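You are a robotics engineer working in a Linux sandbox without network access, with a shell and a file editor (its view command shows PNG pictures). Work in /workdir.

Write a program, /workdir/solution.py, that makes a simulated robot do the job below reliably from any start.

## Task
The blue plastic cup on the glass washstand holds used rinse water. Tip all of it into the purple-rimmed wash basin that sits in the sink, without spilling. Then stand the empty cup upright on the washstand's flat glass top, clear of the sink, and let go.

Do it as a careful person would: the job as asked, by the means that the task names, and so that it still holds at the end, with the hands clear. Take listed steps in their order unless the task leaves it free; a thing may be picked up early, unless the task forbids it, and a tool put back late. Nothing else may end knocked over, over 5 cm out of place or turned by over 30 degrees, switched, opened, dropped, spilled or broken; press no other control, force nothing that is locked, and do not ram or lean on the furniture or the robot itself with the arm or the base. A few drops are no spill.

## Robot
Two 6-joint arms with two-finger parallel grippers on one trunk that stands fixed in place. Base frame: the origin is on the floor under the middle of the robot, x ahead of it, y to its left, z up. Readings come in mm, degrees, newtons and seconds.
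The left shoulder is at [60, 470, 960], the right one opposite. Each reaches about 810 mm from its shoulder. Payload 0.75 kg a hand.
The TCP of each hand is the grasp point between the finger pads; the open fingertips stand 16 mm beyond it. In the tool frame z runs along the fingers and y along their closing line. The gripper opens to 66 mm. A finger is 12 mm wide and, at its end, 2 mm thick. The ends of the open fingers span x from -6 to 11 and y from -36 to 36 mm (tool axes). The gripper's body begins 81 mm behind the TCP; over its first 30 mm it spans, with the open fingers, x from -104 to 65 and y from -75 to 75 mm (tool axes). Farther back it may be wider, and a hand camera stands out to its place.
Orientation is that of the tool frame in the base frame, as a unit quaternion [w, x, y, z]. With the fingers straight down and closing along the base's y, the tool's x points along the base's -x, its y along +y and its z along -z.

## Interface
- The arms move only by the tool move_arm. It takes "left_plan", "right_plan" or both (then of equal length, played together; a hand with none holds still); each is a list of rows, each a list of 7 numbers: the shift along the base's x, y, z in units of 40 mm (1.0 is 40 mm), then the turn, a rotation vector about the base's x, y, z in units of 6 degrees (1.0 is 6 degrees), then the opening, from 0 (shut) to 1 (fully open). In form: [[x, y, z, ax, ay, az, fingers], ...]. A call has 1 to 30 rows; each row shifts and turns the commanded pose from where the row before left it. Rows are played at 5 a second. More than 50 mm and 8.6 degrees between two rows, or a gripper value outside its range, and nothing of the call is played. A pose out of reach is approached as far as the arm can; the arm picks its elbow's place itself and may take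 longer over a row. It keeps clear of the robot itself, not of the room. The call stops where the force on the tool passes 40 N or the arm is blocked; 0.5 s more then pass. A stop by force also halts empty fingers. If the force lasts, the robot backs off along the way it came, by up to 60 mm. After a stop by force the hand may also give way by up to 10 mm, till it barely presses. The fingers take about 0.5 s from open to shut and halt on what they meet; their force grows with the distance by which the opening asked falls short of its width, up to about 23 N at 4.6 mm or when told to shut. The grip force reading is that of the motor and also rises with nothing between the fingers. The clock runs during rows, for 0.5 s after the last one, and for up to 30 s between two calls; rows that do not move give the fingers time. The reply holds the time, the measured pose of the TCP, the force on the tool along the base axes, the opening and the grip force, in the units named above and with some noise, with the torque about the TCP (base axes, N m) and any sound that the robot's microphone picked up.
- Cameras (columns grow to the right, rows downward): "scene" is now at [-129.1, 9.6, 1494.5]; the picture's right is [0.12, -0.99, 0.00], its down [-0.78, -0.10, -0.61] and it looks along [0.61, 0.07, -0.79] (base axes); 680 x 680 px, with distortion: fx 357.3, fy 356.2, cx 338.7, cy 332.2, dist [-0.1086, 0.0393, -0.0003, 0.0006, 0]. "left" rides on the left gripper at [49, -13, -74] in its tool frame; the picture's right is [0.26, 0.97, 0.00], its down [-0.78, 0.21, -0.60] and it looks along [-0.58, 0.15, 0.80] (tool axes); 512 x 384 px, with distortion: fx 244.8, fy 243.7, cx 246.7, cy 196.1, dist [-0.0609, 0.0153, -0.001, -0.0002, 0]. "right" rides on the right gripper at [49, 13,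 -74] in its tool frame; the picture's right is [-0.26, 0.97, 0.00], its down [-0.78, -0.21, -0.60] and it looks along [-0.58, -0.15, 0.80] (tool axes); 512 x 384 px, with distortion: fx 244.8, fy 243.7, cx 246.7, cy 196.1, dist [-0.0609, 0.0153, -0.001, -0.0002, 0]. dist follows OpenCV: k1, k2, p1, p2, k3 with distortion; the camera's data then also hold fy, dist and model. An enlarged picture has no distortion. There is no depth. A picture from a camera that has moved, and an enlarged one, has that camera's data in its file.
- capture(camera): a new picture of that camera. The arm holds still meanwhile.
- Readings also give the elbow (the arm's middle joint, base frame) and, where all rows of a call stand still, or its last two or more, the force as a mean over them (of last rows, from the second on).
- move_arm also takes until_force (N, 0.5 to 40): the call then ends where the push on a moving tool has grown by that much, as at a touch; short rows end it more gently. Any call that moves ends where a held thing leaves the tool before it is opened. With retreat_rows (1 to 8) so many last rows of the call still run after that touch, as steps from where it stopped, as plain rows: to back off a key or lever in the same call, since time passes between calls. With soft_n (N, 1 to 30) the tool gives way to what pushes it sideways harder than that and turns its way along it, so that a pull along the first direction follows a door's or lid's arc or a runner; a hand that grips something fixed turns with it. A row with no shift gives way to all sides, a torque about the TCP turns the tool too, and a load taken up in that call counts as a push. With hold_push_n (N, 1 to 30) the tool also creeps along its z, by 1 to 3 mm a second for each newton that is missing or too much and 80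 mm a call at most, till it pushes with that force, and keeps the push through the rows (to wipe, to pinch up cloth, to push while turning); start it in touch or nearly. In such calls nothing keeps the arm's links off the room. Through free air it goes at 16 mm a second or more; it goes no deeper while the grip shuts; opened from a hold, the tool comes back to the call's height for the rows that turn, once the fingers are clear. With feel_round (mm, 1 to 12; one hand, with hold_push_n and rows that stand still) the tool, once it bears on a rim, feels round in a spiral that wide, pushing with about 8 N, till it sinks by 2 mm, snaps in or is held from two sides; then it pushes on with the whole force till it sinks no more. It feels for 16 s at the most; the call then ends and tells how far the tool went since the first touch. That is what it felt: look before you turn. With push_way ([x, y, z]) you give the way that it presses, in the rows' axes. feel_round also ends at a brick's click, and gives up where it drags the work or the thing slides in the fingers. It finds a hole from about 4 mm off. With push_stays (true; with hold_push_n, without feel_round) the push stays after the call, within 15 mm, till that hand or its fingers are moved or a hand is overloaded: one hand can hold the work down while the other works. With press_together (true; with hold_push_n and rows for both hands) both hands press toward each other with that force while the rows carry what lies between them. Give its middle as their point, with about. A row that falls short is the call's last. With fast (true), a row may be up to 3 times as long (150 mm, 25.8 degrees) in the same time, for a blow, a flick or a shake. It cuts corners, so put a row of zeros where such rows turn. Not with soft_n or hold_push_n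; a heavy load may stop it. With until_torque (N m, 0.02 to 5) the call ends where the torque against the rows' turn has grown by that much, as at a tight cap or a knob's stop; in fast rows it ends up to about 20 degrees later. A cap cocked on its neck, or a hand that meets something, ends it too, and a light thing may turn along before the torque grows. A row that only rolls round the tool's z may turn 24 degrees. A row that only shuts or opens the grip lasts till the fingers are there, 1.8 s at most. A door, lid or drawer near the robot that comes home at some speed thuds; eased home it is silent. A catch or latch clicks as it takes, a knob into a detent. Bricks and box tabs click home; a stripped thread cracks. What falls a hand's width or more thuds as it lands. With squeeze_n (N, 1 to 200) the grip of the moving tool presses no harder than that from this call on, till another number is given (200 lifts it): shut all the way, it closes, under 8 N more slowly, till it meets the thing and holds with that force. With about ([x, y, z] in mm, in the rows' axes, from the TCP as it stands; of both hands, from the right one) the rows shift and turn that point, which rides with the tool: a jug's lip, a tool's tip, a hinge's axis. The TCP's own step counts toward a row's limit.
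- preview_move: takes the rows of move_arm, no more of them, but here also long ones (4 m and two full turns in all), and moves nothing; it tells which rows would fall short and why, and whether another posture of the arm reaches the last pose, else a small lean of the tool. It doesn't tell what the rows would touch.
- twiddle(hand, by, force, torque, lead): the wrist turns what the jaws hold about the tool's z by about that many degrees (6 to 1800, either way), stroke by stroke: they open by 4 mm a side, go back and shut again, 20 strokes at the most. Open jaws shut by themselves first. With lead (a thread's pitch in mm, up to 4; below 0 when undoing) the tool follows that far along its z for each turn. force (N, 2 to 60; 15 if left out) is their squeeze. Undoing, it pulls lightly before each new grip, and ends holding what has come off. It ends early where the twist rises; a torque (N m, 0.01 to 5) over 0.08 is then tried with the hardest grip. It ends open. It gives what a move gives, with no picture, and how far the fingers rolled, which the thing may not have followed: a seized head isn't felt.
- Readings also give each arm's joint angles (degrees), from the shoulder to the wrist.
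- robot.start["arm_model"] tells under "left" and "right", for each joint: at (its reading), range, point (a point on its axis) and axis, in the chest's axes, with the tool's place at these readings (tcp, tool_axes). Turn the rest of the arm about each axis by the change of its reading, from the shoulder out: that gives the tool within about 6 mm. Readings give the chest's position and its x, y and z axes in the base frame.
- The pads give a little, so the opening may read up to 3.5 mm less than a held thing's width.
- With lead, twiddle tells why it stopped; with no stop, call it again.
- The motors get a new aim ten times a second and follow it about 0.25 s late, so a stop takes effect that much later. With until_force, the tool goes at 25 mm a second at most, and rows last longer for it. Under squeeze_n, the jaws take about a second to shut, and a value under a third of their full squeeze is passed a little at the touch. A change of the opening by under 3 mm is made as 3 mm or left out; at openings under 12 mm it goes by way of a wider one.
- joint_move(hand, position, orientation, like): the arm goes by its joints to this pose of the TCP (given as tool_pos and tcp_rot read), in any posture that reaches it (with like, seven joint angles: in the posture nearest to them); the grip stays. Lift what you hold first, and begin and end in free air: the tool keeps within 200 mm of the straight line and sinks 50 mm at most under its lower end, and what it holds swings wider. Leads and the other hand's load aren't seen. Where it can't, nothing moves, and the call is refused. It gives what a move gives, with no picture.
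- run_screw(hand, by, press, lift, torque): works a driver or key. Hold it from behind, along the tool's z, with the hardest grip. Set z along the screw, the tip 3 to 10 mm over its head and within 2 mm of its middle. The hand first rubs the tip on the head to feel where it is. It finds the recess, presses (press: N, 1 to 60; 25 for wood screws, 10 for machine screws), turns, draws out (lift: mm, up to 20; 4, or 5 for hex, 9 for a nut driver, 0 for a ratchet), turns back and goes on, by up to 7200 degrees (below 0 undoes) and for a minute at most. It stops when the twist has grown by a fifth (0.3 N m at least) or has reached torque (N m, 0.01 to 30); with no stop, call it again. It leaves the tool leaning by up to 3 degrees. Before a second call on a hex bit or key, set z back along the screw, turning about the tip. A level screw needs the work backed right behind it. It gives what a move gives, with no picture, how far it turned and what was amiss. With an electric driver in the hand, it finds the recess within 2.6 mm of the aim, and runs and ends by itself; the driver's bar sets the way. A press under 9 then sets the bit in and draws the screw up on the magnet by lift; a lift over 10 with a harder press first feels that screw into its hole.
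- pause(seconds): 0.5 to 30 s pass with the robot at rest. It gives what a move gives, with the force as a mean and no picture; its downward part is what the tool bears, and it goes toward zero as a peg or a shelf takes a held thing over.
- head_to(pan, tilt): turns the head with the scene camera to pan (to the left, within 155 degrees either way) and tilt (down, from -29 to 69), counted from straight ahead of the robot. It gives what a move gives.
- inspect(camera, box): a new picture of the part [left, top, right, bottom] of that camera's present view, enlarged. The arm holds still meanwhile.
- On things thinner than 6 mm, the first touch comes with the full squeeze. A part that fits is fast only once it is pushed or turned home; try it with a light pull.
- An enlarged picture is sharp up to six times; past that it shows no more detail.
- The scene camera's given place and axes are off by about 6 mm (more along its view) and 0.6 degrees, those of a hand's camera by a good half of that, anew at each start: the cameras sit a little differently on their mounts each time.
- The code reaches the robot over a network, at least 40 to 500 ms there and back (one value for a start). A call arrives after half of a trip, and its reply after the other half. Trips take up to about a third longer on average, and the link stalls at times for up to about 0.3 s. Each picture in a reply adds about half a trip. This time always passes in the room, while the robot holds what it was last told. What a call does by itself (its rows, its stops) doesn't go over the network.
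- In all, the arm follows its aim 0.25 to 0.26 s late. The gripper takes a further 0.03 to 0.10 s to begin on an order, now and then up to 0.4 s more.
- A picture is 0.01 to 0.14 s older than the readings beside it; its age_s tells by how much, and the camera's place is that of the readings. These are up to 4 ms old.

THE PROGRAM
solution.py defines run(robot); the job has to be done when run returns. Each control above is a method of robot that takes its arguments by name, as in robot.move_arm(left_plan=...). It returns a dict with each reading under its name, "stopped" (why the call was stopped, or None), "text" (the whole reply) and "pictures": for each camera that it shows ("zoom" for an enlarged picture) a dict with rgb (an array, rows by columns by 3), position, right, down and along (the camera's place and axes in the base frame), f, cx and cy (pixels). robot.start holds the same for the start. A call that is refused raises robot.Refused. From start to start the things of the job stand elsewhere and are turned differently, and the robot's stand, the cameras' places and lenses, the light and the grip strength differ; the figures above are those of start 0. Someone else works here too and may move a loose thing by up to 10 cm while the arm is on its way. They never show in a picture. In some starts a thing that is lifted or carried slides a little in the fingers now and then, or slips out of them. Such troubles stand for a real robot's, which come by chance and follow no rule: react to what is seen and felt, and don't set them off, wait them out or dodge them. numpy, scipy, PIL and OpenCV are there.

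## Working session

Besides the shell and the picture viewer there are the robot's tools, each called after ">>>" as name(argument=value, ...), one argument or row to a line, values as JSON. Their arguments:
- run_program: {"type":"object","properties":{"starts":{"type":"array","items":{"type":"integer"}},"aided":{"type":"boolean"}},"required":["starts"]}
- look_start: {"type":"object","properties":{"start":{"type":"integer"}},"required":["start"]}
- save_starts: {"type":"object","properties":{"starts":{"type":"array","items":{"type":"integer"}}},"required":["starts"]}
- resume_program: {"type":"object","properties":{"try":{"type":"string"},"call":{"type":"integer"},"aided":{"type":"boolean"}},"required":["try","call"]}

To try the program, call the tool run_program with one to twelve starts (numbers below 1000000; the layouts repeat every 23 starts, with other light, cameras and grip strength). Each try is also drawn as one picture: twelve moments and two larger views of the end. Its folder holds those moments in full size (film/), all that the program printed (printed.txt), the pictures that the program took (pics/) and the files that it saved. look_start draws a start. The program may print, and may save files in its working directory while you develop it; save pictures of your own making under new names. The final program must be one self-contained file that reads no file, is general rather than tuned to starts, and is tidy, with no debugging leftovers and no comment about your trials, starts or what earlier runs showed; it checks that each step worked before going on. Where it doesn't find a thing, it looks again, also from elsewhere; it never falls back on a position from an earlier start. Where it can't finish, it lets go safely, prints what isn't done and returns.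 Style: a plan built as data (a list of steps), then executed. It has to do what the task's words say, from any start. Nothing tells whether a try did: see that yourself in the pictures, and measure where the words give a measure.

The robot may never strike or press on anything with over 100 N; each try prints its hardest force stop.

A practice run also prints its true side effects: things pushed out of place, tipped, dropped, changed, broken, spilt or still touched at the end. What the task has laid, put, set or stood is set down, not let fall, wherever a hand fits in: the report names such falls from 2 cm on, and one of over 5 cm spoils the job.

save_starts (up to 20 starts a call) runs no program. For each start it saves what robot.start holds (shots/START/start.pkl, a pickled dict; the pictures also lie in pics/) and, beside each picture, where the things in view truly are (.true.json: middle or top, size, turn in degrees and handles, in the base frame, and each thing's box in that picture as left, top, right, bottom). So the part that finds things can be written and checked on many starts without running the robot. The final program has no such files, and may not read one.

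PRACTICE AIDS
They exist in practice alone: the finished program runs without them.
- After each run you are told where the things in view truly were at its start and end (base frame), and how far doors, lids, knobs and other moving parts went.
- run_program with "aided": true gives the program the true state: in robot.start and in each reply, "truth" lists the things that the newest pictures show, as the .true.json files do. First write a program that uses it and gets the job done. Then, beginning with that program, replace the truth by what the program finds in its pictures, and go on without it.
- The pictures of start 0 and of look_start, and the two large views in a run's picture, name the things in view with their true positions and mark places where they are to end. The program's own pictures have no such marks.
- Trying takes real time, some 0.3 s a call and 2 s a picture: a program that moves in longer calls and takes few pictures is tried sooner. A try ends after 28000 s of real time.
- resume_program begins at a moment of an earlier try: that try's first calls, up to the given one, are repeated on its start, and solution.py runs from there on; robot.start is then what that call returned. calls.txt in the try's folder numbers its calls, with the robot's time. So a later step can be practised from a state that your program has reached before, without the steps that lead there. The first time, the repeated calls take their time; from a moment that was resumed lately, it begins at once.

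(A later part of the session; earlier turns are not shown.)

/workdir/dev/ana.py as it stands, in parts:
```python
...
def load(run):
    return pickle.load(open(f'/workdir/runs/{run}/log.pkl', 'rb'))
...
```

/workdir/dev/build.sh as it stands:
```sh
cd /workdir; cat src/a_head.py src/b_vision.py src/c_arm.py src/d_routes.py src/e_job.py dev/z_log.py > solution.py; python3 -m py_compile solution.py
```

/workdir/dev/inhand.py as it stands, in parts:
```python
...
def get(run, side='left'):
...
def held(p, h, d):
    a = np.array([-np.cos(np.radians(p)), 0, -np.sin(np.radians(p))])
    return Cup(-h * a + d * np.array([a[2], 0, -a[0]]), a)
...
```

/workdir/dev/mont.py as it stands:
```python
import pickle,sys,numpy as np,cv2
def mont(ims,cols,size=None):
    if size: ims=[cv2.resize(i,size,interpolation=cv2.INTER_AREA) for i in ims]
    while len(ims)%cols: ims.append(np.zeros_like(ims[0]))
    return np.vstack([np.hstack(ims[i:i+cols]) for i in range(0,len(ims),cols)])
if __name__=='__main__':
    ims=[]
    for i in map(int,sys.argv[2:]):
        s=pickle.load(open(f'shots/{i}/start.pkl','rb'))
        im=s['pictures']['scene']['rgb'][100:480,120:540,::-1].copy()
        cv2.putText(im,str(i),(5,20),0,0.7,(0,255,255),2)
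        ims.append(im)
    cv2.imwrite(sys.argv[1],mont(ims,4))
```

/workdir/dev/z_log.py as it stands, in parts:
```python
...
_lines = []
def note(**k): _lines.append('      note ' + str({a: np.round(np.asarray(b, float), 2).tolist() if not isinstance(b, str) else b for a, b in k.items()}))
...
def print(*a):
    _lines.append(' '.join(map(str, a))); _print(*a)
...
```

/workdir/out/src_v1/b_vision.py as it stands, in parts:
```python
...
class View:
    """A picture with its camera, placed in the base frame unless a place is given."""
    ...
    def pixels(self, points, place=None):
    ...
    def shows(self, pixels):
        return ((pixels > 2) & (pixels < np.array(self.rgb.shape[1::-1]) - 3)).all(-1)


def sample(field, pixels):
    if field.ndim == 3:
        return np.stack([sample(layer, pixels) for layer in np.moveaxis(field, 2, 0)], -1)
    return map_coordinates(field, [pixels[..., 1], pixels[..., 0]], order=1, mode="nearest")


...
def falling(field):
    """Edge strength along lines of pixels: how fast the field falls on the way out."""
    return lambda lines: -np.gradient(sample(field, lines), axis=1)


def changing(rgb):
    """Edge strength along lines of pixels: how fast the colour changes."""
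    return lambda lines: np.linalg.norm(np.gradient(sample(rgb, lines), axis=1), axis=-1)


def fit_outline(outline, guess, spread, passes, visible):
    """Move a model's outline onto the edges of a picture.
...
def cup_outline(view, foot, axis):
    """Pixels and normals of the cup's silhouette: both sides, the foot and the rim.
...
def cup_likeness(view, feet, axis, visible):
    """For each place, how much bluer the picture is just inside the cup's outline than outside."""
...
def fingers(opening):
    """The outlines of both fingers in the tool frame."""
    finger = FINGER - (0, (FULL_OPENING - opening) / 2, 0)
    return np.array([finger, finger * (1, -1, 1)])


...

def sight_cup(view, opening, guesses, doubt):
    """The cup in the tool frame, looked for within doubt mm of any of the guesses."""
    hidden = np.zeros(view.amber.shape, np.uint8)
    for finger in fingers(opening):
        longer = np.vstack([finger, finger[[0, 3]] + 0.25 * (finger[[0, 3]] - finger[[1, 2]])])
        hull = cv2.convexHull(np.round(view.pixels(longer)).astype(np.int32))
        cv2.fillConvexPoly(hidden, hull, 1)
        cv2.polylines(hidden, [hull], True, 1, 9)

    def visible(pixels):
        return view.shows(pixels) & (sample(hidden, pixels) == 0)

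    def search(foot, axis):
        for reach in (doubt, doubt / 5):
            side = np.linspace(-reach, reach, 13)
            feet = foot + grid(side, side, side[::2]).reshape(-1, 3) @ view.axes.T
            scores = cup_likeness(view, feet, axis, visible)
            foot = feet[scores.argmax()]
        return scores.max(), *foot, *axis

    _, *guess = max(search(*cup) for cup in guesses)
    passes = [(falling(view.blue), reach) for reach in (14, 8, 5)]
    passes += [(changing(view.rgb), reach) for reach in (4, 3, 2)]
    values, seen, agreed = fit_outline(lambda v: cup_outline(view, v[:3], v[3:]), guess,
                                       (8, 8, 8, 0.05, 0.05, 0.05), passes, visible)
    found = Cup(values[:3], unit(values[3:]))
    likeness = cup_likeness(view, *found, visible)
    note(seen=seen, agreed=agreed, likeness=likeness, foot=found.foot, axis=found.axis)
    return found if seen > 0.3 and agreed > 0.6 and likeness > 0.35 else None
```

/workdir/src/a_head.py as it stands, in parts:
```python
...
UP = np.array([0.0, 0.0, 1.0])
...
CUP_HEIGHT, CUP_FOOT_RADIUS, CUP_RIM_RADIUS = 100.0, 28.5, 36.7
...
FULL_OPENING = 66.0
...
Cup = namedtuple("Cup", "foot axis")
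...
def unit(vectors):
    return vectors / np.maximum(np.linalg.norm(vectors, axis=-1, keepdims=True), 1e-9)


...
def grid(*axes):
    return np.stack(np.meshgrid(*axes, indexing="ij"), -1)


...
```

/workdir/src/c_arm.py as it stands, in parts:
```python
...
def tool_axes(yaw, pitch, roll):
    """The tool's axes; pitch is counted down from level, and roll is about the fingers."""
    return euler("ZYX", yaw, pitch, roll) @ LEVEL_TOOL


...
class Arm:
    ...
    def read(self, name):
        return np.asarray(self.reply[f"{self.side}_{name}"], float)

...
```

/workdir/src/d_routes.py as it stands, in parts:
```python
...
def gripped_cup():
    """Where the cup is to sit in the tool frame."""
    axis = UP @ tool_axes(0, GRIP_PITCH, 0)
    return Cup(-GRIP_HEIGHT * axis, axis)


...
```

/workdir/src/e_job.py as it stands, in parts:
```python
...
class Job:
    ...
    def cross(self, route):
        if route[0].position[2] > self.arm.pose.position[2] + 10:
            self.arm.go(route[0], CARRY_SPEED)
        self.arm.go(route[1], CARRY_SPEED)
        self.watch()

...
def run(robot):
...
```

View /workdir/out/a.png

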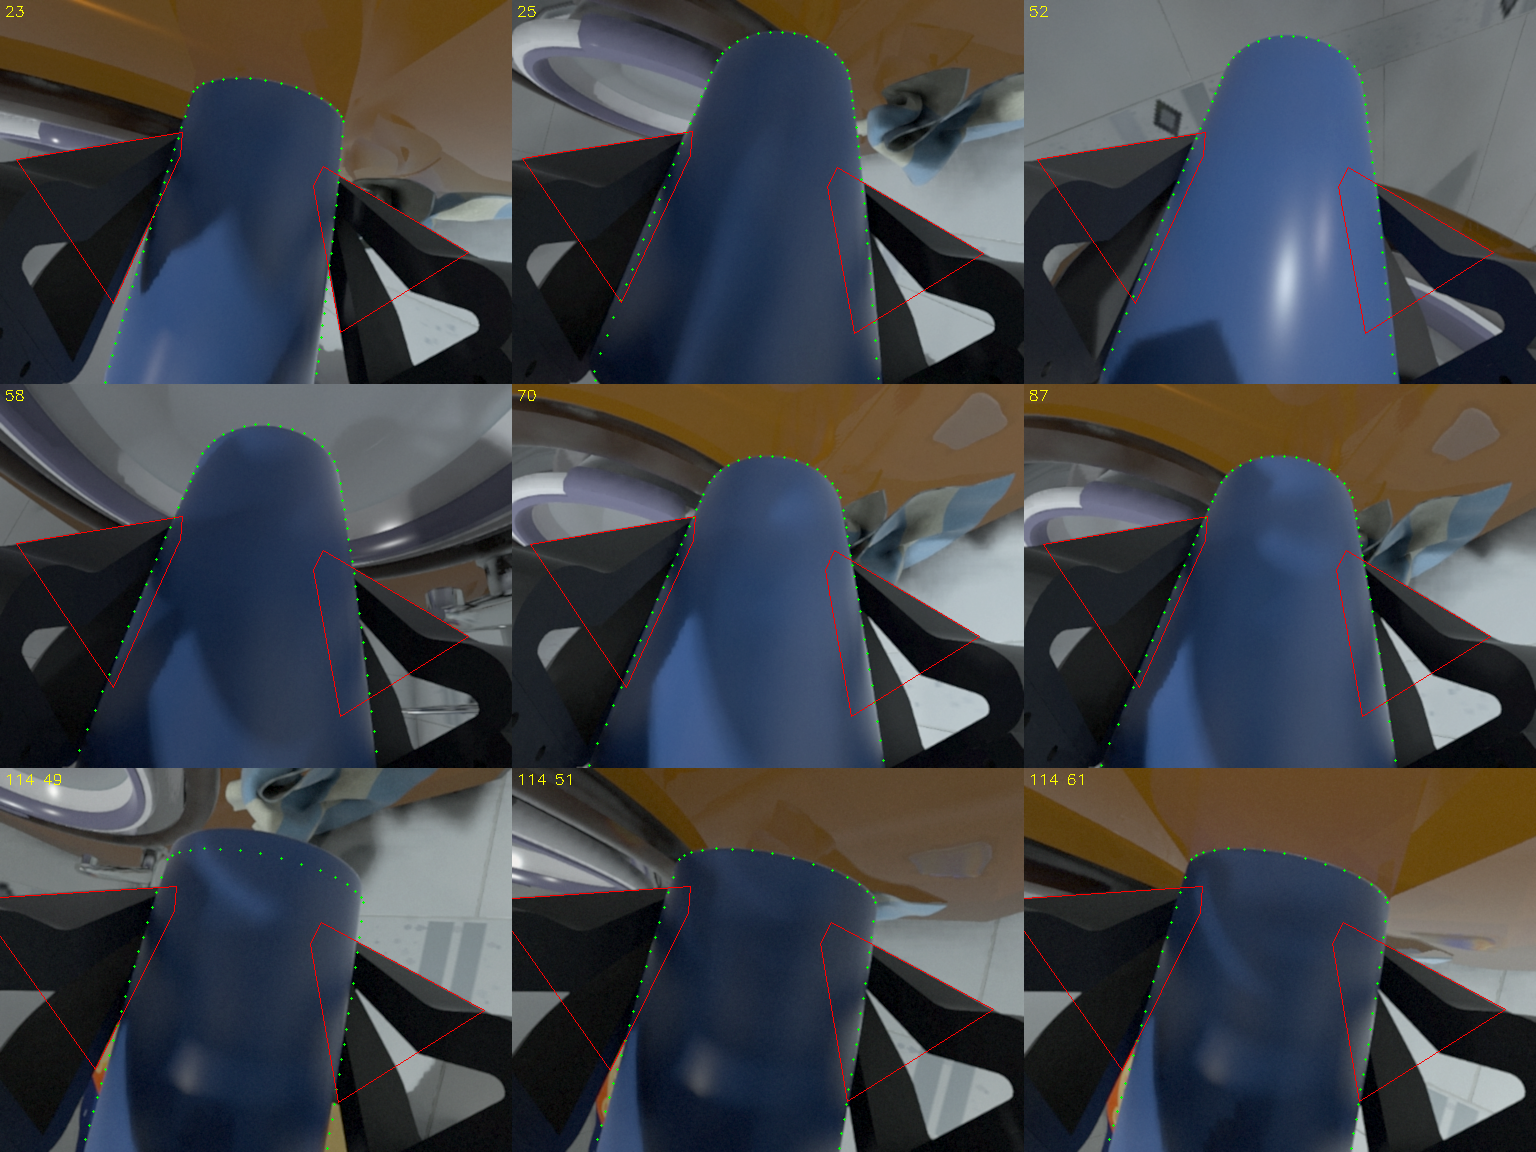

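```bash
cd /workdir && cp -r src src_v2 && python3 - <<'EOF'
import re
p='src/b_vision.py'; s=open(p).read()
i=s.index('def sight_cup(')
s=s[:i]+'''def trace_cup(view, guess, spread, visible):
    """Fit the cup's outline from a guess; returns the share of it that lies on an edge, and the cup."""
    passes = [(falling(view.blue), reach) for reach in (14, 8, 5)]
    passes += [(changing(view.rgb), reach) for reach in (4, 3, 2)]
    values, seen, agreed = fit_outline(lambda v: cup_outline(view, v[:3], v[3:]), np.r_[guess], spread,
                                       passes, visible)
    found = Cup(values[:3], unit(values[3:]))
    likeness = cup_likeness(view, *found, visible)
    note(seen=seen, agreed=agreed, likeness=likeness, foot=found.foot, axis=found.axis)
    return (agreed if seen > 0.3 and likeness > 0.25 else 0.0), found


def sight_standing(view, guess, doubt):
    """The cup in the tool frame, within about doubt mm of a guess, seen past the open fingers."""
    hidden = np.zeros(view.amber.shape, np.uint8)
    for finger in fingers(FULL_OPENING):
        longer = np.vstack([finger, finger[[0, 3]] + 0.25 * (finger[[0, 3]] - finger[[1, 2]])])
        hull = cv2.convexHull(np.round(view.pixels(longer)).astype(np.int32))
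        cv2.fillConvexPoly(hidden, hull, 1)
        cv2.polylines(hidden, [hull], True, 1, 9)

    def past_fingers(pixels):
        return view.shows(pixels) & (sample(hidden, pixels) == 0)

    foot, axis = guess
    visible = past_fingers if np.linalg.norm(np.cross(foot, axis)) > 0.7 * CUP_FOOT_RADIUS else view.shows
    for reach in (doubt, doubt / 5):
        side = np.linspace(-reach, reach, 13)
        feet = foot + grid(side, side, side[::2]).reshape(-1, 3) @ view.axes.T
        foot = feet[cup_likeness(view, feet, axis, visible).argmax()]
    agreed, found = trace_cup(view, Cup(foot, axis), (8, 8, 8, 0.05, 0.05, 0.05), visible)
    return found if agreed > 0.6 else None


def sight_held(view, last):
    """The cup in the tool frame, where it may have slid or swung between the shut fingers."""
    guesses = []
    for pitch in range(10, 76, 5):
        axes = tool_axes(0, pitch, 0)
        feet = grid(np.arange(-24, 19, 3.0), [0.0], np.arange(-66, 0, 3.0)).reshape(-1, 3) @ axes
        scores = cup_likeness(view, feet, UP @ axes, view.shows)
        guesses.append((scores.max(), Cup(feet[scores.argmax()], UP @ axes)))
    guesses = [last, *(cup for _, cup in sorted(guesses, key=lambda guess: -guess[0])[:4])]
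    fits = [trace_cup(view, guess, (6, 0.5, 6, 0.05, 0.02, 0.05), view.shows) for guess in guesses]
    agreed, found = max(fits, key=lambda fit: fit[0])
    return found if agreed > 0.6 else None
'''
open(p,'w').write(s)
EOF
sh dev/build.sh
cat > dev/th2.py <<'EOF'
import sys, glob, os, time
sys.path.insert(0,'/workdir/dev')
from inhand import *
def phd(c):
    f, a = c; h = -f @ a
    return np.array([np.degrees(np.arctan2(-a[2], -a[0])), h, (f + h * a) @ np.array([a[2], 0, -a[0]])])
def work(run):
    side = 'right' if run.endswith('start7') or run.endswith('start122') else 'left'
    try: v = get(run, side)
    except Exception as e: return f'{run} {e}'
    last = gripped_cup(); out = []
    for n, (view, op) in v.items():
        if op > 64 or op < 45: continue
        S._lines.clear()
        f = sight_held(view, last)
        import ast
        ns = [ast.literal_eval(l.strip()[5:]) for l in S._lines]
        ph = np.array([phd(Cup(np.array(d['foot']), np.array(d['axis']))) for d in ns])
        b = int(np.argmax([d['agreed'] for d in ns]))
        if f is None: out.append(f'[{n}] NONE ' + str([(d['agreed'], d['likeness'], d['seen']) for d in ns])); continue
        far = [(ns[i]['agreed']) for i in range(5) if np.abs(ph[i] - ph[b]).max() > 3]
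        p = phd(f)
        out.append(f"[{n}] p{p[0]:.0f} h{p[1]:.0f} d{p[2]:.0f} y{(f.foot + p[1]*f.axis)[1]:.1f} a{ns[b]['agreed']:.2f} l{ns[b]['likeness']:.2f}" + (f' far{far}' if far else ''))
        last = f
    return run + '\n   ' + ' | '.join(out)
if __name__ == '__main__':
    from multiprocessing import Pool
    runs = sys.argv[1:] or sorted(os.path.basename(r) for r in glob.glob('runs/01[1-4]*'))
    for r in Pool(4).imap(work, runs): print(r)
EOF
nproc; time python3 dev/th2.py
```

```text
2
011_start101
   [20] p39 h28 d-1 y-0.3 a0.85 l0.71 far[0.52, 0.49, 0.5, 0.51] | [22] p38 h28 d-1 y-0.2 a0.79 l0.73 far[0.44, 0.5, 0.53, 0.3] | [25] p38 h28 d-1 y-0.3 a0.80 l0.76 far[0.49, 0.39, 0.49] | [27] p39 h28 d-1 y-0.3 a0.84 l0.69 far[0.49, 0.47, 0.47, 0.42] | [29] p39 h28 d-1 y-0.4 a0.79 l0.70 far[0.47, 0.42, 0.53, 0.47] | [31] p39 h28 d-1 y-0.4 a0.82 l0.75 far[0.51, 0.56, 0.54, 0.4] | [33] p38 h28 d-1 y-0.3 a0.75 l0.78 far[0.49, 0.4] | [35] p39 h28 d-1 y-0.2 a0.92 l0.70 far[0.58, 0.53, 0.41, 0.57] | [37] p39 h28 d-1 y-0.2 a0.92 l0.71 far[0.52, 0.49, 0.4, 0.47] | [42] p39 h28 d-0 y-0.2 a0.87 l0.76 far[0.41, 0.59, 0.51] | [46] p38 h28 d-1 y-0.2 a0.83 l0.68 far[0.47, 0.5, 0.56, 0.51] | [48] p38 h28 d-1 y-0.2 a0.83 l0.72 far[0.46, 0.55, 0.46, 0.45] | [57] p38 h28 d-1 y-0.2 a0.85 l0.68 far[0.41, 0.55, 0.44, 0.49]
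011_start102
   [18] p37 h28 d-1 y-0.2 a0.89 l0.69 far[0.39, 0.44, 0.44] | [20] p38 h28 d-0 y-0.1 a0.84 l0.69 far[0.43, 0.51, 0.38] | [23] p38 h28 d-1 y-0.2 a0.84 l0.74 far[0.53, 0.45] | [25] p38 h29 d-0 y-0.2 a0.89 l0.64 far[0.52, 0.4, 0.69, 0.55] | [27] p38 h29 d-0 y-0.3 a0.87 l0.67 far[0.5, 0.51, 0.43, 0.48] | [29] p38 h29 d-1 y-0.2 a0.85 l0.74 far[0.4, 0.55, 0.43, 0.45] | [31] p38 h29 d-0 y-0.1 a0.75 l0.77 far[0.38, 0.46, 0.39] | [33] p38 h28 d-1 y-0.1 a0.92 l0.72 far[0.49, 0.36, 0.41, 0.4] | [35] p38 h28 d-1 y-0.1 a0.90 l0.72 far[0.52, 0.5, 0.59, 0.51] | [40] p38 h28 d-0 y-0.1 a0.93 l0.70 far[0.53, 0.52, 0.4] | [44] p38 h28 d-1 y-0.1 a0.87 l0.66 far[0.55, 0.45, 0.4] | [46] p38 h28 d-1 y-0.1 a0.90 l0.71 far[0.48, 0.54, 0.56] | [54] p37 h28 d-1 y-0.1 a0.95 l0.70 far[0.45, 0.48, 0.47]
011_start105
   [24] p38 h28 d-1 y-0.4 a0.87 l0.71 far[0.51, 0.37, 0.41, 0.46] | [26] p38 h28 d-1 y-0.4 a0.85 l0.70 far[0.45, 0.41, 0.49, 0.51] | [30] p37 h29 d-1 y-0.5 a0.84 l0.75 far[0.35, 0.56, 0.39] | [32] p38 h29 d-0 y-0.6 a0.71 l0.71 far[0.68, 0.43, 0.39, 0.42] | [34] p38 h29 d-0 y-0.7 a0.76 l0.70 far[0.36, 0.35, 0.48, 0.48] | [36] p38 h29 d-1 y-0.6 a0.77 l0.76 far[0.32, 0.45, 0.46, 0.5] | [38] p37 h29 d-1 y-0.4 a0.87 l0.81 far[0.52, 0.5] | [40] p38 h28 d-1 y-0.4 a0.85 l0.71 far[0.5, 0.51, 0.45, 0.53] | [42] p38 h28 d-1 y-0.4 a0.85 l0.71 far[0.33, 0.44, 0.55, 0.39] | [47] p38 h29 d-0 y-0.4 a0.79 l0.73 far[0.47, 0.48, 0.56, 0.51] | [51] p38 h29 d-1 y-0.5 a0.79 l0.69 far[0.33, 0.46, 0.51, 0.48] | [53] p38 h28 d-1 y-0.5 a0.89 l0.73 far[0.41, 0.46, 0.55, 0.49] | [61] p37 h29 d-1 y-0.4 a0.89 l0.71 far[0.47, 0.43, 0.61, 0.42]
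012_start106
   [25] p38 h28 d-0 y-0.5 a0.95 l0.80 far[0.51, 0.53, 0.53, 0.45] | [27] p38 h29 d-0 y-0.5 a0.85 l0.71 far[0.47, 0.5, 0.46, 0.45] | [30] p38 h29 d-0 y-0.4 a0.92 l0.76 far[0.52, 0.43, 0.57, 0.47] | [32] p38 h29 d-0 y-0.5 a0.90 l0.70 far[0.6, 0.47, 0.54, 0.47] | [34] p38 h29 d-0 y-0.6 a0.92 l0.72 far[0.42, 0.71, 0.46, 0.55] | [36] p38 h29 d-0 y-0.5 a0.92 l0.79 far[0.44, 0.57, 0.48, 0.65] | [38] p38 h29 d-0 y-0.5 a0.83 l0.84 far[0.5, 0.57, 0.54] | [40] p38 h28 d-0 y-0.4 a0.97 l0.73 far[0.41, 0.52, 0.49, 0.46] | [42] p38 h28 d-0 y-0.4 a0.93 l0.73 far[0.58, 0.5, 0.4, 0.44] | [46] p38 h29 d-0 y-0.4 a0.92 l0.79 far[0.57, 0.41, 0.47, 0.5] | [50] p38 h29 d-0 y-0.4 a0.85 l0.72 far[0.53, 0.49, 0.4, 0.34] | [52] p38 h28 d-0 y-0.5 a0.93 l0.71 far[0.49, 0.53, 0.45, 0.38] | [61] p37 h28 d-0 y-0.4 a0.90 l0.78 far[0.59, 0.51, 0.53, 0.4] | [63] p37 h29 d-1 y-0.9 a0.88 l0.80 far[0.51, 0.6, 0.34, 0.56] | [68] NONE [(0.51, 0.04, 0.64), (0.57, 0.02, 0.52), (0.53, 0.13, 0.61), (0.46, 0.08, 0.65), (0.49, 0.09, 0.49)]
012_start107
   [23] p38 h28 d-1 y-0.3 a0.92 l0.72 far[0.63, 0.4, 0.29, 0.54] | [25] p38 h28 d-1 y-0.2 a0.83 l0.70 far[0.41, 0.32, 0.4, 0.49] | [28] p38 h28 d-1 y-0.2 a0.85 l0.74 far[0.52, 0.52, 0.52, 0.43] | [30] p38 h28 d-1 y-0.3 a0.81 l0.68 far[0.45, 0.62, 0.5, 0.41] | [32] p38 h28 d-1 y-0.3 a0.80 l0.70 far[0.39, 0.43, 0.57, 0.52] | [34] p38 h28 d-1 y-0.3 a0.85 l0.78 far[0.48, 0.56, 0.48, 0.51] | [36] p38 h28 d-1 y-0.3 a0.93 l0.80 far[0.41, 0.62, 0.47, 0.44] | [38] p38 h28 d-1 y-0.2 a0.88 l0.73 far[0.47, 0.47, 0.48, 0.43] | [40] p38 h28 d-1 y-0.2 a0.88 l0.72 far[0.52, 0.32, 0.52, 0.43] | [44] p38 h28 d-1 y-0.2 a0.85 l0.74 far[0.52, 0.57, 0.4, 0.48] | [48] p38 h28 d-1 y-0.2 a0.85 l0.70 far[0.48, 0.54, 0.5, 0.44] | [50] p40 h24 d-0 y-0.2 a0.89 l0.69 far[0.6, 0.48, 0.5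, 0.44] | [60] p39 h21 d1 y0.0 a0.93 l0.72 far[0.41, 0.5, 0.38, 0.51]
012_start108
   [27] p38 h30 d-2 y0.2 a0.82 l0.75 far[0.35, 0.49, 0.45] | [29] p41 h29 d-2 y0.4 a0.72 l0.63 far[0.43, 0.46, 0.51, 0.44] | [32] p38 h30 d-2 y0.2 a0.90 l0.77 far[0.51, 0.5] | [34] p38 h30 d-2 y0.2 a0.87 l0.67 far[0.46, 0.49, 0.51] | [36] p38 h30 d-2 y0.1 a0.87 l0.70 far[0.45, 0.4, 0.52] | [38] p38 h30 d-2 y0.2 a0.85 l0.78 far[0.43, 0.55, 0.51] | [40] p38 h30 d-2 y0.2 a0.75 l0.79 far[0.41, 0.46] | [42] p38 h30 d-2 y0.2 a0.89 l0.75 far[0.56, 0.46, 0.45, 0.47] | [44] p38 h30 d-2 y0.2 a0.87 l0.75 far[0.43, 0.54, 0.44, 0.42] | [48] p38 h30 d-2 y0.3 a0.89 l0.73 far[0.45, 0.43, 0.52] | [52] p38 h30 d-2 y0.3 a0.80 l0.69 far[0.54, 0.53, 0.55] | [54] p38 h30 d-2 y0.2 a0.85 l0.67 far[0.47, 0.47, 0.44, 0.39] | [63] p37 h30 d-2 y0.2 a0.87 l0.74 far[0.47, 0.42, 0.35, 0.36]
012_start122
   [36] p38 h30 d-0 y0.3 a0.85 l0.69 far[0.52, 0.42, 0.48, 0.5] | [38] p38 h30 d0 y0.2 a0.90 l0.67 far[0.41, 0.3, 0.44, 0.55] | [42] p38 h30 d-0 y0.3 a0.83 l0.58 far[0.33, 0.49, 0.57, 0.45] | [44] p39 h30 d0 y0.4 a0.80 l0.56 far[0.55, 0.52, 0.36, 0.62] | [46] p38 h30 d0 y0.3 a0.75 l0.65 far[0.53, 0.46, 0.52, 0.6] | [48] p39 h30 d0 y0.1 a0.72 l0.70 far[0.53, 0.33, 0.37, 0.38] | [50] p38 h30 d-0 y0.1 a0.74 l0.81 far[0.45, 0.41, 0.33] | [52] p38 h30 d-0 y0.1 a0.83 l0.75 far[0.53, 0.4, 0.49, 0.34] | [54] p38 h30 d-0 y0.1 a0.87 l0.75 far[0.38, 0.55, 0.62, 0.4] | [58] p38 h30 d0 y0.2 a0.80 l0.72 far[0.72, 0.4, 0.38, 0.43] | [62] p38 h30 d-0 y0.2 a0.90 l0.52 far[0.45, 0.47, 0.49, 0.4] | [64] p37 h30 d-0 y0.3 a0.85 l0.66 far[0.48, 0.61, 0.45, 0.48] | [73] p37 h30 d-0 y0.1 a0.90 l0.73 far[0.5, 0.54, 0.46, 0.33]
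013_start109
   [29] p38 h29 d-0 y-0.1 a0.90 l0.66 far[0.47, 0.38, 0.34, 0.35] | [31] p39 h29 d0 y0.1 a0.77 l0.61 far[0.59, 0.51, 0.51, 0.5] | [34] p38 h29 d0 y0.0 a0.77 l0.75 far[0.52, 0.44, 0.44] | [36] p38 h29 d1 y-0.1 a0.79 l0.68 far[0.52, 0.51, 0.5] | [38] p38 h29 d0 y-0.1 a0.82 l0.69 far[0.44, 0.51, 0.45, 0.36] | [40] p38 h29 d0 y-0.0 a0.81 l0.76 far[0.42, 0.4, 0.64, 0.45] | [42] p38 h29 d1 y0.1 a0.68 l0.79 far[0.5, 0.45, 0.57] | [44] p38 h29 d0 y0.1 a0.76 l0.73 far[0.5, 0.46, 0.32, 0.46] | [46] p38 h29 d0 y0.1 a0.77 l0.72 far[0.45, 0.49, 0.37, 0.5] | [50] p38 h29 d1 y0.1 a0.77 l0.75 far[0.57, 0.45, 0.42] | [54] p38 h29 d0 y0.1 a0.79 l0.71 far[0.53, 0.57, 0.44] | [56] p38 h29 d0 y0.0 a0.85 l0.67 far[0.45, 0.53, 0.49] | [65] p37 h29 d0 y0.0 a0.89 l0.71 far[0.46, 0.48, 0.44, 0.5]
013_start110
   [29] p38 h28 d-1 y-0.4 a0.86 l0.72 far[0.65, 0.54, 0.41, 0.52] | [31] p39 h28 d-1 y-0.3 a0.75 l0.68 far[0.45, 0.45, 0.49, 0.48] | [34] p38 h29 d-1 y-0.4 a0.80 l0.75 far[0.56, 0.51, 0.51] | [36] p39 h29 d-0 y-0.5 a0.81 l0.68 far[0.52, 0.47, 0.35, 0.52] | [38] p39 h29 d-0 y-0.5 a0.81 l0.70 far[0.43, 0.44, 0.6, 0.37] | [40] p39 h29 d-1 y-0.4 a0.81 l0.76 far[0.42, 0.3, 0.45, 0.41] | [42] p38 h29 d-0 y-0.4 a0.80 l0.79 far[0.49, 0.43, 0.54] | [44] p38 h28 d-1 y-0.4 a0.88 l0.71 far[0.47, 0.49, 0.44, 0.42] | [46] p39 h28 d-1 y-0.4 a0.88 l0.70 far[0.51, 0.53, 0.5, 0.52] | [50] p35 h25 d-3 y-0.2 a0.77 l0.73 far[0.46, 0.61, 0.45, 0.61] | [54] p33 h22 d-4 y-0.2 a0.82 l0.67 far[0.42, 0.51, 0.42, 0.45] | [56] p33 h23 d-4 y-0.2 a0.82 l0.71 far[0.51, 0.44, 0.47, 0.47] | [65] p33 h22 d-4 y-0.2 a0.89 l0.74 far[0.48, 0.44, 0.49, 0.46]
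013_start111
   [27] p38 h29 d0 y-0.5 a0.97 l0.71 far[0.56, 0.49, 0.43, 0.37] | [29] p39 h29 d0 y-0.4 a0.90 l0.70 far[0.48, 0.47, 0.35, 0.41] | [32] p38 h29 d0 y-0.4 a0.95 l0.74 far[0.54, 0.41, 0.54, 0.57] | [34] p39 h29 d0 y-0.5 a0.85 l0.66 far[0.49, 0.74, 0.32, 0.5] | [36] p39 h29 d0 y-0.6 a0.88 l0.70 far[0.4, 0.48, 0.55, 0.43] | [38] p38 h29 d0 y-0.5 a0.97 l0.77 far[0.57, 0.43, 0.55, 0.4] | [40] p38 h29 d0 y-0.5 a0.83 l0.79 far[0.59, 0.48] | [42] p39 h28 d0 y-0.5 a0.92 l0.71 far[0.52, 0.36, 0.38, 0.46] | [44] p38 h28 d0 y-0.5 a0.92 l0.71 far[0.43, 0.5, 0.45, 0.54] | [48] p39 h29 d0 y-0.4 a0.93 l0.72 far[0.57, 0.53, 0.52, 0.47] | [52] p39 h29 d0 y-0.4 a0.90 l0.71 far[0.45, 0.45, 0.47, 0.4] | [54] p38 h28 d0 y-0.5 a0.97 l0.68 far[0.52, 0.58, 0.45, 0.47] | [63] p38 h28 d0 y-0.5 a0.95 l0.71 far[0.5, 0.57, 0.57, 0.43]
013_start112
   [29] p37 h31 d-2 y-0.3 a0.92 l0.75 far[0.47, 0.33, 0.43, 0.35] | [31] p38 h31 d-2 y-0.2 a0.81 l0.72 far[0.42, 0.34, 0.42, 0.45] | [34] p35 h29 d-5 y-0.3 a0.79 l0.74 far[0.53, 0.3, 0.44, 0.51] | [36] p36 h29 d-4 y-0.5 a0.81 l0.69 far[0.61, 0.52, 0.6, 0.42] | [38] p36 h29 d-4 y-0.6 a0.78 l0.71 far[0.28, 0.56, 0.46, 0.59] | [40] p36 h29 d-4 y-0.4 a0.83 l0.78 far[0.61, 0.53, 0.43, 0.45] | [42] p35 h29 d-4 y-0.4 a0.81 l0.80 far[0.5, 0.43, 0.46] | [44] p33 h27 d-5 y-0.3 a0.81 l0.78 far[0.56, 0.47, 0.45, 0.59] | [46] p33 h27 d-5 y-0.4 a0.79 l0.77 far[0.67, 0.42, 0.54, 0.52] | [50] p30 h25 d-8 y-0.2 a0.88 l0.70 far[0.53, 0.51, 0.55, 0.36] | [54] p31 h21 d-8 y-0.1 a0.76 l0.63 far[0.54, 0.4, 0.42, 0.55] | [56] p30 h22 d-8 y-0.1 a0.78 l0.67 far[0.49, 0.42, 0.5, 0.5] | [65] p30 h21 d-8 y-0.1 a0.80 l0.72 far[0.51, 0.52, 0.34, 0.53] | [67] p30 h22 d-8 y-0.1 a0.82 l0.76 far[0.46, 0.57, 0.49, 0.55] | [72] NONE [(0.4, -0.04, 0.69), (0.51, 0.36, 0.59), (0.41, 0.29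, 0.64), (0.54, 0.26, 0.49), (0.41, -0.05, 0.55)]
013_start113
   [23] p38 h29 d0 y-0.2 a0.98 l0.73 far[0.46, 0.52, 0.47] | [25] p66 h16 d-18 y1.1 a0.64 l0.69 far[0.44, 0.59, 0.59, 0.53] | [26] p67 h36 d-12 y1.3 a0.64 l0.50 far[0.62, 0.56, 0.63, 0.6] | [27] p67 h36 d-12 y1.2 a0.72 l0.49 far[0.56, 0.6, 0.61, 0.64] | [28] p67 h14 d-18 y1.1 a0.70 l0.77 far[0.64, 0.63, 0.56, 0.69] | [29] p62 h16 d-18 y1.2 a0.67 l0.63 far[0.64, 0.58, 0.59, 0.64] | [30] p66 h17 d-12 y-0.4 a0.73 l0.67 far[0.55, 0.57, 0.58, 0.61] | [31] p63 h11 d-20 y1.3 a0.65 l0.75 far[0.57, 0.63, 0.65, 0.61] | [32] p70 h15 d-16 y0.5 a0.71 l0.74 far[0.61, 0.59, 0.59, 0.65] | [33] p62 h19 d-18 y1.1 a0.68 l0.61 far[0.67, 0.53, 0.58, 0.63] | [34] p67 h18 d-18 y1.3 a0.63 l0.66 far[0.56, 0.61, 0.62] | [35] p68 h36 d-12 y1.3 a0.70 l0.51 far[0.63, 0.59, 0.55, 0.68] | [36] p66 h38 d-11 y1.0 a0.69 l0.51 far[0.65, 0.66, 0.64, 0.57] | [37] p58 h42 d-6 y-0.2 a0.91 l0.64 far[0.54, 0.63, 0.67, 0.65] | [39] p58 h44 d-5 y-0.1 a0.92 l0.63 far[0.53, 0.63, 0.69, 0.65] | [42] p59 h43 d-5 y-0.1 a0.82 l0.78 far[0.67, 0.6, 0.52, 0.64] | [44] p59 h44 d-5 y-0.3 a0.82 l0.76 far[0.73, 0.72, 0.51, 0.7] | [46] p59 h44 d-5 y-0.3 a0.86 l0.79 far[0.41, 0.57, 0.59, 0.65] | [48] p59 h44 d-5 y-0.1 a0.86 l0.87 far[0.7, 0.72, 0.72] | [50] p58 h41 d-6 y-0.3 a0.98 l0.87 far[0.55, 0.69, 0.64] | [52] p58 h39 d-6 y-0.1 a1.00 l0.89 far[0.58, 0.45, 0.46, 0.59] | [54] p58 h39 d-6 y-0.1 a1.00 l0.89 far[0.48, 0.41, 0.46, 0.54] | [58] p58 h35 d-7 y-0.1 a0.93 l0.80 far[0.59, 0.44, 0.62, 0.71] | [61] p63 h28 d-2 y-0.2 a0.98 l0.65 far[0.56, 0.49, 0.32] | [62] p63 h28 d-2 y-0.2 a0.98 l0.64 far[0.51, 0.52, 0.65] | [63] p63 h28 d-2 y-0.2 a1.00 l0.64 far[0.59, 0.54, 0.64] | [64] p63 h28 d-2 y-0.2 a1.00 l0.65 far[0.71, 0.57, 0.46, 0.36] | [66] p63 h28 d-2 y-0.2 a0.96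 l0.64 far[0.67, 0.49, 0.48] | [67] p63 h28 d-2 y-0.2 a0.96 l0.65 far[0.67, 0.57, 0.44, 0.51] | [70] p64 h28 d-2 y-0.2 a1.00 l0.65 far[0.57, 0.58, 0.4] | [72] p63 h28 d-2 y-0.3 a1.00 l0.78 far[0.4, 0.63, 0.46, 0.72] | [73] p63 h28 d-2 y-0.3 a1.00 l0.78 far[0.64, 0.45, 0.52, 0.65] | [81] p63 h28 d-2 y-0.2 a1.00 l0.78 far[0.75, 0.47, 0.52, 0.67] | [82] p63 h28 d-2 y-0.2 a1.00 l0.79 far[0.71, 0.49, 0.45, 0.67] | [83] p63 h28 d-2 y-0.2 a1.00 l0.76 far[0.65, 0.54, 0.35, 0.61] | [84] p63 h28 d-2 y-0.2 a1.00 l0.76 far[0.67, 0.59, 0.63, 0.7] | [86] p64 h28 d-2 y-0.2 a1.00 l0.66 far[0.73, 0.57, 0.49, 0.65] | [87] p63 h28 d-2 y-0.2 a0.98 l0.63 far[0.69, 0.59, 0.42, 0.63] | [89] p64 h28 d-2 y-0.2 a1.00 l0.62 far[0.69, 0.51, 0.53, 0.7] | [90] p64 h28 d-2 y-0.2 a1.00 l0.64 far[0.67, 0.61, 0.68, 0.65] | [92] p64 h28 d-2 y-0.2 a1.00 l0.64 far[0.7, 0.49, 0.55, 0.63] | [93] p64 h28 d-2 y-0.2 a1.00 l0.63 far[0.74, 0.56, 0.67, 0.64]
013_start114
   [23] p38 h29 d-1 y0.1 a0.98 l0.75 far[0.41, 0.56, 0.44, 0.35] | [25] p38 h29 d-2 y0.0 a0.83 l0.67 far[0.39, 0.44, 0.53, 0.39] | [29] p38 h29 d-2 y0.0 a0.87 l0.74 far[0.42, 0.49, 0.47, 0.51] | [31] p38 h29 d-1 y-0.0 a0.83 l0.71 far[0.33, 0.53, 0.52, 0.54] | [33] p38 h29 d-1 y-0.1 a0.75 l0.73 far[0.51, 0.53, 0.38, 0.49] | [35] p38 h29 d-1 y-0.0 a0.85 l0.82 far[0.5, 0.47, 0.51, 0.43] | [37] p35 h28 d-4 y0.2 a0.85 l0.83 far[0.48, 0.47] | [39] p35 h28 d-4 y0.2 a0.86 l0.77 far[0.58, 0.5, 0.3, 0.46] | [41] p35 h28 d-4 y0.2 a0.85 l0.76 far[0.48, 0.38, 0.43, 0.46] | [45] p34 h22 d-9 y-0.0 a0.80 l0.76 far[0.52, 0.42, 0.37, 0.44] | [49] p34 h22 d-9 y0.0 a0.91 l0.65 far[0.3, 0.49, 0.51, 0.3] | [51] p33 h17 d-12 y-0.1 a0.84 l0.68 far[0.56, 0.56, 0.37, 0.36] | [61] p33 h17 d-12 y-0.0 a0.86 l0.70 far[0.51, 0.49, 0.44, 0.41]
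013_start115
   [25] p38 h28 d-0 y-0.3 a0.90 l0.72 far[0.41, 0.32, 0.47, 0.52] | [27] p38 h28 d-0 y-0.3 a0.87 l0.68 far[0.42, 0.55, 0.55, 0.6] | [30] p38 h28 d-0 y-0.3 a0.84 l0.74 far[0.52, 0.42] | [32] p38 h28 d-0 y-0.3 a0.89 l0.67 far[0.51, 0.56, 0.46] | [34] p38 h28 d0 y-0.4 a0.94 l0.67 far[0.5, 0.56, 0.42, 0.5] | [36] p38 h28 d-0 y-0.3 a0.87 l0.72 far[0.52, 0.45, 0.52] | [38] p38 h29 d0 y-0.3 a0.83 l0.78 far[0.5, 0.72] | [40] p38 h28 d-0 y-0.3 a0.93 l0.68 far[0.49, 0.47, 0.53, 0.44] | [42] p38 h28 d-0 y-0.3 a0.93 l0.68 far[0.43, 0.58, 0.44, 0.42] | [46] p38 h28 d0 y-0.2 a0.94 l0.72 far[0.46, 0.35] | [50] p38 h28 d-0 y-0.2 a0.89 l0.67 far[0.49, 0.43, 0.57, 0.38] | [52] p38 h28 d-0 y-0.2 a0.94 l0.73 far[0.53, 0.4, 0.43] | [62] p37 h28 d-0 y-0.3 a0.94 l0.71 far[0.57, 0.6, 0.6, 0.45] | [64] p37 h29 d-0 y-0.4 a0.94 l0.76 far[0.41, 0.48, 0.44] | [69] NONE [(0.38, 0.02, 0.76), (0.41, 0.24, 0.64), (0.43, 0.37, 0.66), (0.6, 0.15, 0.66), (0.39, 0.11, 0.57)]
013_start116
   [29] p39 h28 d2 y-0.4 a0.90 l0.74 far[0.45, 0.52, 0.47] | [31] p38 h28 d2 y-0.4 a0.84 l0.69 far[0.43, 0.43, 0.45, 0.36] | [34] p38 h28 d2 y-0.5 a0.84 l0.75 far[0.47, 0.58] | [36] p39 h28 d2 y-0.5 a0.77 l0.67 far[0.57, 0.39, 0.5] | [38] p38 h28 d2 y-0.5 a0.80 l0.67 far[0.44, 0.54, 0.63, 0.52] | [40] p38 h28 d2 y-0.5 a0.82 l0.74 far[0.49, 0.57, 0.43, 0.32] | [42] p38 h28 d2 y-0.4 a0.69 l0.79 far[0.52, 0.55] | [44] p38 h27 d2 y-0.5 a0.90 l0.72 far[0.52, 0.51, 0.4, 0.51] | [46] p38 h27 d2 y-0.5 a0.92 l0.73 far[0.54, 0.54, 0.36, 0.39] | [50] p39 h28 d2 y-0.3 a0.87 l0.74 far[0.55, 0.55] | [54] p39 h28 d2 y-0.4 a0.87 l0.68 far[0.62, 0.47, 0.35, 0.49] | [56] p38 h27 d2 y-0.4 a0.93 l0.71 far[0.49, 0.5, 0.49] | [66] p38 h27 d2 y-0.4 a0.90 l0.73 far[0.5, 0.68, 0.4]
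014_start114
   [23] p38 h29 d-1 y0.0 a0.93 l0.74 far[0.56, 0.58, 0.43, 0.45] | [25] p41 h32 d-6 y-0.3 a0.73 l0.56 far[0.6, 0.49, 0.49, 0.44] | [28] p42 h44 d-4 y0.1 a0.80 l0.73 far[0.44, 0.43, 0.44, 0.46] | [30] p42 h44 d-4 y-0.0 a0.75 l0.70 far[0.45, 0.48, 0.44, 0.49] | [35] p42 h44 d-4 y-0.0 a0.73 l0.73 far[0.56, 0.47, 0.62, 0.44] | [42] p42 h44 d-4 y0.0 a0.82 l0.84 far[0.44, 0.53, 0.44] | [49] p42 h44 d-4 y0.1 a0.91 l0.84 far[0.57] | [56] p42 h44 d-4 y0.1 a0.86 l0.78 far[0.38, 0.44, 0.45, 0.44] | [60] p42 h43 d-4 y0.1 a0.88 l0.78 far[0.56, 0.37, 0.47, 0.48] | [66] p42 h44 d-4 y0.1 a0.79 l0.76 far[0.44, 0.45, 0.44, 0.48] | [69] p42 h43 d-4 y0.1 a0.75 l0.63 far[0.38, 0.54, 0.52, 0.47] | [71] p42 h45 d-4 y0.1 a0.82 l0.65 far[0.4, 0.46, 0.4, 0.5] | [79] p41 h44 d-4 y0.1 a0.93 l0.65 far[0.5, 0.53, 0.45, 0.36]
real	0m40.411s
user	1m14.682s
sys	0m2.076s
```

```bash
cd /workdir && cat > dev/mkheld.py <<'EOF'
import sys, glob, os, pickle
sys.path.insert(0,'/workdir/dev')
from inhand import *
from th2 import phd
data = []
for run in sorted(os.path.basename(r) for r in glob.glob('runs/01[1-4]*')):
    side = 'right' if run.endswith('start122') else 'left'
    v = get(run, side); last = gripped_cup()
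    for n, (view, op) in v.items():
        if op > 64 or op < 45: continue
        if (run, n) in (('012_start106', 68), ('013_start112', 72), ('013_start115', 69)): continue
        if run == '013_start113' and (26 <= n <= 34 or n in (62, 63, 64, 66, 67, 73, 82, 83, 84, 87, 89, 90, 92, 93)): continue
        if (run, n) == ('013_start113', 25): last = held(54, 42, -5)
        if (run, n) == ('013_start113', 61): last = held(63, 28, -2)
        if (run, n) == ('014_start114', 25): last = held(42, 44, -4)
        _, last = trace_cup(view, last, (6, 0.5, 6, 0.05, 0.02, 0.05), view.shows)
        _, last = trace_cup(view, last, (6, 0.5, 6, 0.05, 0.02, 0.05), view.shows)
        data.append((run, n, dict(view.picture), (view.position, view.axes), op, tuple(last)))
pickle.dump(data, open('out/heldset.pkl', 'wb')); print(len(data))
EOF
python3 dev/mkheld.py
cat > dev/th3.py <<'EOF'
import sys, pickle
sys.path.insert(0,'/workdir/dev')
from inhand import *
from th2 import phd
data = pickle.load(open('out/heldset.pkl', 'rb'))
def edge_share(view, feet, axis, step, tau):
    pixels, normals = cup_outline(view, feet, axis)
    inner, outer = pixels - step * normals, pixels + step * normals
    change = np.linalg.norm(sample(view.log, inner) - sample(view.log, outer), axis=-1)
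    seen = view.shows(pixels)
    return (np.minimum(change / tau, 1) * np.minimum(sample(view.blue, inner - 3 * normals) / 0.5, 1) * seen).sum(-1) / seen.sum(-1)
if __name__ == '__main__':
  for step, tau in [(2, 0.15), (2, .3), (4, 0.2), (4, 0.4), (6, 0.3), (6, 0.6)]:
    bad = []; vals = []; gaps = []
    for run, n, pic, place, op, cup in data[::5] + [d for d in data if d[0] in('013_start113', '014_start114') and d[1] in (25, 35, 36, 37, 39, 61)]:
        view = View(pic, place); view.log = np.log(view.rgb + 10); t = phd(Cup(*cup))
        G = []; 
        for pitch in range(14, 72, 4):
            axes = tool_axes(0, pitch, 0)
            g = grid(np.arange(-20, 17, 3.0), [0.0], np.arange(-60, -5, 2.0)).reshape(-1, 3)
            sc = edge_share(view, g @ axes, UP @ axes, step, tau)
            G.append(np.column_stack([sc, 0 * sc + pitch, -g[:, 2], g[:, 0]]))
        G = np.vstack(G); near = (np.abs(G[:, 1:] - t * (1, 1, 1)) < (7, 5, 5)).all(1)
        vals.append(edge_share(view, cup[0], cup[1], step, tau)); gaps.append(G[near, 0].max() - G[~near, 0].max())
        if gaps[-1] < 0: bad.append((run[-3:], n, t.round().tolist(), G[G[:, 0].argmax()].round(2).tolist()))
    print(step, tau, 'true', np.percentile(vals, [0, 10, 50]).round(2), 'gap', np.percentile(gaps, [0, 10, 50]).round(2), len(bad), len(vals), bad[:4])
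EOF
time python3 dev/th3.py
```

```text
217
2 0.15 true [0.87 0.89 0.95] gap [-0.04 -0.01  0.05] 6 52 [('108', 36, [38.0, 30.0, -2.0], [0.99, 38.0, 34.0, 4.0]), ('109', 36, [38.0, 29.0, 1.0], [0.97, 38.0, 32.0, 7.0]), ('116', 38, [38.0, 28.0, 1.0], [0.96, 38.0, 32.0, 10.0]), ('114', 25, [41.0, 43.0, -4.0], [0.92, 42.0, 48.0, 1.0])]
2 0.3 true [0.83 0.88 0.94] gap [-0.04  0.04  0.13] 1 52 [('116', 38, [38.0, 28.0, 1.0], [0.87, 38.0, 30.0, 7.0])]
4 0.2 true [0.91 0.93 0.98] gap [-0.02 -0.01  0.02] 10 52 [('108', 36, [38.0, 30.0, -2.0], [1.0, 38.0, 34.0, 4.0]), ('110', 54, [33.0, 23.0, -4.0], [1.0, 38.0, 24.0, 4.0]), ('111', 63, [38.0, 28.0, 0.0], [0.99, 38.0, 34.0, 7.0]), ('112', 38, [36.0, 29.0, -4.0], [0.99, 34.0, 32.0, 1.0])]
4 0.4 true [0.88 0.92 0.96] gap [0.   0.01 0.09] 0 52 []
6 0.3 true [0.94 0.96 0.98] gap [-0.01  0.    0.01] 4 52 [('112', 38, [36.0, 29.0, -4.0], [1.0, 34.0, 32.0, 1.0]), ('113', 23, [38.0, 29.0, 0.0], [1.0, 30.0, 30.0, 1.0]), ('114', 51, [33.0, 17.0, -12.0], [0.99, 34.0, 20.0, -5.0]), ('113', 61, [63.0, 28.0, -2.0], [1.0, 62.0, 34.0, 1.0])]
6 0.6 true [0.89 0.92 0.95] gap [-0.    0.01  0.04] 1 52 [('113', 61, [63.0, 28.0, -2.0], [0.96, 62.0, 34.0, 1.0])]
real	2m20.429s
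user	2m17.026s
sys	0m0.683s
```

```bash
cd /workdir && python3 - <<'EOF'
p='src/b_vision.py'; s=open(p).read()
i=s.index('def trace_cup(')
s=s[:i]+'''def trace_cup(view, guess, spread, passes, visible):
    """Fit the cup's outline from a guess; also gives the shares of it in view and on an edge."""
    passes = passes + [(changing(view.rgb), reach) for reach in (4, 3, 2)]
    values, seen, agreed = fit_outline(lambda v: cup_outline(view, v[:3], v[3:]), np.r_[guess], spread,
                                       passes, visible)
    return Cup(values[:3], unit(values[3:])), seen, agreed


def sight_standing(view, guess, doubt):
    """The cup in the tool frame, within about doubt mm of a guess, seen past the open fingers."""
    hidden = np.zeros(view.amber.shape, np.uint8)
    for finger in fingers(FULL_OPENING):
        longer = np.vstack([finger, finger[[0, 3]] + 0.25 * (finger[[0, 3]] - finger[[1, 2]])])
        hull = cv2.convexHull(np.round(view.pixels(longer)).astype(np.int32))
        cv2.fillConvexPoly(hidden, hull, 1)
        cv2.polylines(hidden, [hull], True, 1, 9)

    def visible(pixels):
        return view.shows(pixels) & (sample(hidden, pixels) == 0)

    foot, axis = guess
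    for reach in (doubt, doubt / 5):
        side = np.linspace(-reach, reach, 13)
        feet = foot + grid(side, side, side[::2]).reshape(-1, 3) @ view.axes.T
        foot = feet[cup_likeness(view, feet, axis, visible).argmax()]
    found, seen, agreed = trace_cup(view, Cup(foot, axis), (8, 8, 8, 0.05, 0.05, 0.05),
                                    [(falling(view.blue), reach) for reach in (14, 8, 5)], visible)
    note(seen=seen, agreed=agreed, likeness=cup_likeness(view, *found, visible), foot=found.foot, axis=found.axis)
    return found if seen > 0.3 and agreed > 0.6 and cup_likeness(view, *found, visible) > 0.35 else None


def sight_between(view, last):
    """The cup in the tool frame, where it may have slid or swung between the fingers.

    Their inner faces mirror its blue, so the outline is judged by any change of colour across it.
    """
    shades = np.log(view.rgb + 10)

    def crispness(feet, axis, step):
        pixels, normals = cup_outline(view, feet, axis)
        change = sample(shades, pixels - step * normals) - sample(shades, pixels + step * normals)
        edge = np.minimum(np.linalg.norm(change, axis=-1) / (0.2 + 0.05 * step), 1)
        blue = np.minimum(2 * sample(view.blue, pixels - (step + 3) * normals), 1)
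        seen = view.shows(pixels)
        return (edge * blue * seen).sum(-1) / np.maximum(seen.sum(-1), 0.3 * seen.shape[-1])

    guesses = []
    for pitch in range(14, 72, 4):
        axes = tool_axes(0, pitch, 0)
        for depths in np.arange(-21, 15, 3.0).reshape(3, -1):
            feet = grid(depths, [0.0], np.arange(-60, -3, 2.0)).reshape(-1, 3) @ axes
            scores = crispness(feet, UP @ axes, 4)
            guesses.append((scores.max(), Cup(feet[scores.argmax()], UP @ axes)))
    guesses.sort(key=lambda guess: -guess[0])
    fits = [trace_cup(view, guess, (4, 0.6, 4, 0.04, 0.02, 0.04), [(changing(shades), 5)], view.shows)[0]
            for guess in [last, *(cup for _, cup in guesses[:6])]]
    scores = [crispness(*fit, 2) - min(np.linalg.norm(fit.foot - last.foot) / 200, 0.04) for fit in fits]
    best = fits[np.argmax(scores)]
    note(agreed=max(scores), likeness=scores[0], foot=best.foot, axis=best.axis)
    return best if max(scores) > 0.72 else None
'''
open(p,'w').write(s)
EOF
sh dev/build.sh
cat > dev/th4.py <<'EOF'
import sys, pickle, ast, time
sys.path.insert(0,'/workdir/dev')
from inhand import *
from th2 import phd
data = pickle.load(open('out/heldset.pkl', 'rb'))
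def work(d):
    run, n, pic, place, op, cup = d
    view = View(pic, place); t = phd(Cup(*cup))
    rng = np.random.default_rng(n)
    last = held(*(t + rng.normal(size=3) * (8, 8, 4))) if n % 2 else gripped_cup()
    S._lines.clear(); t0 = time.process_time()
    f = sight_between(view, last)
    sc = ast.literal_eval(S._lines[-1].strip()[5:])
    return run, n, t, None if f is None else phd(f), sc['agreed'], time.process_time() - t0
if __name__ == '__main__':
    from multiprocessing import Pool
    res = Pool(2).map(work, data)
    err = np.array([r[3] - r[2] for r in res if r[3] is not None])
    print('n', len(res), 'err pct', np.percentile(np.abs(err), [50, 90, 99], axis=0).round(1).tolist(), 'score', np.percentile([r[4] for r in res], [0, 2, 10, 50]), 'time', np.mean([r[5] for r in res]))
    for r in res:
        if r[3] is None or np.abs(r[3] - r[2]).max() > 2.5: print(r[0], r[1], r[2].round(), None if r[3] is None else r[3].round(), r[4])
    # pictures with no cup in the hand
    out = []
    for run, ns in (('012_start106', (68,)), ('013_start112', (72,)), ('013_start115', (69,)), ('013_start113', (4, 6, 13, 15, 17, 19, 21))):
        v = get(run)
        for n in ns:
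            S._lines.clear(); f = sight_between(v[n][0], gripped_cup()); sc = ast.literal_eval(S._lines[-1].strip()[5:])
            out.append((n, sc['agreed'], None if f is None else phd(f).round().tolist()))
    print(out)
EOF
time python3 dev/th4.py
```

```text
n 217 err pct [[0.1, 0.0, 0.0], [0.3, 0.1, 0.2], [1.9, 0.8, 0.8]] score [0.82 0.84 0.89 0.94] time 0.4949894450875576
012_start108 29 [41. 29. -2.] [38. 30. -2.] 0.97
013_start112 54 [31. 21. -8.] [33. 21. -6.] 0.86
[(68, 0.14, None), (72, 0.19, None), (69, 0.2, None), (4, 0.24, None), (6, 0.24, None), (13, 0.25, None), (15, 0.44, None), (17, 0.64, None), (19, 0.93, [37.0, 37.0, 10.0]), (21, 0.97, [38.0, 29.0, 1.0])]
real	1m12.292s
user	1m58.430s
sys	0m0.979s
```

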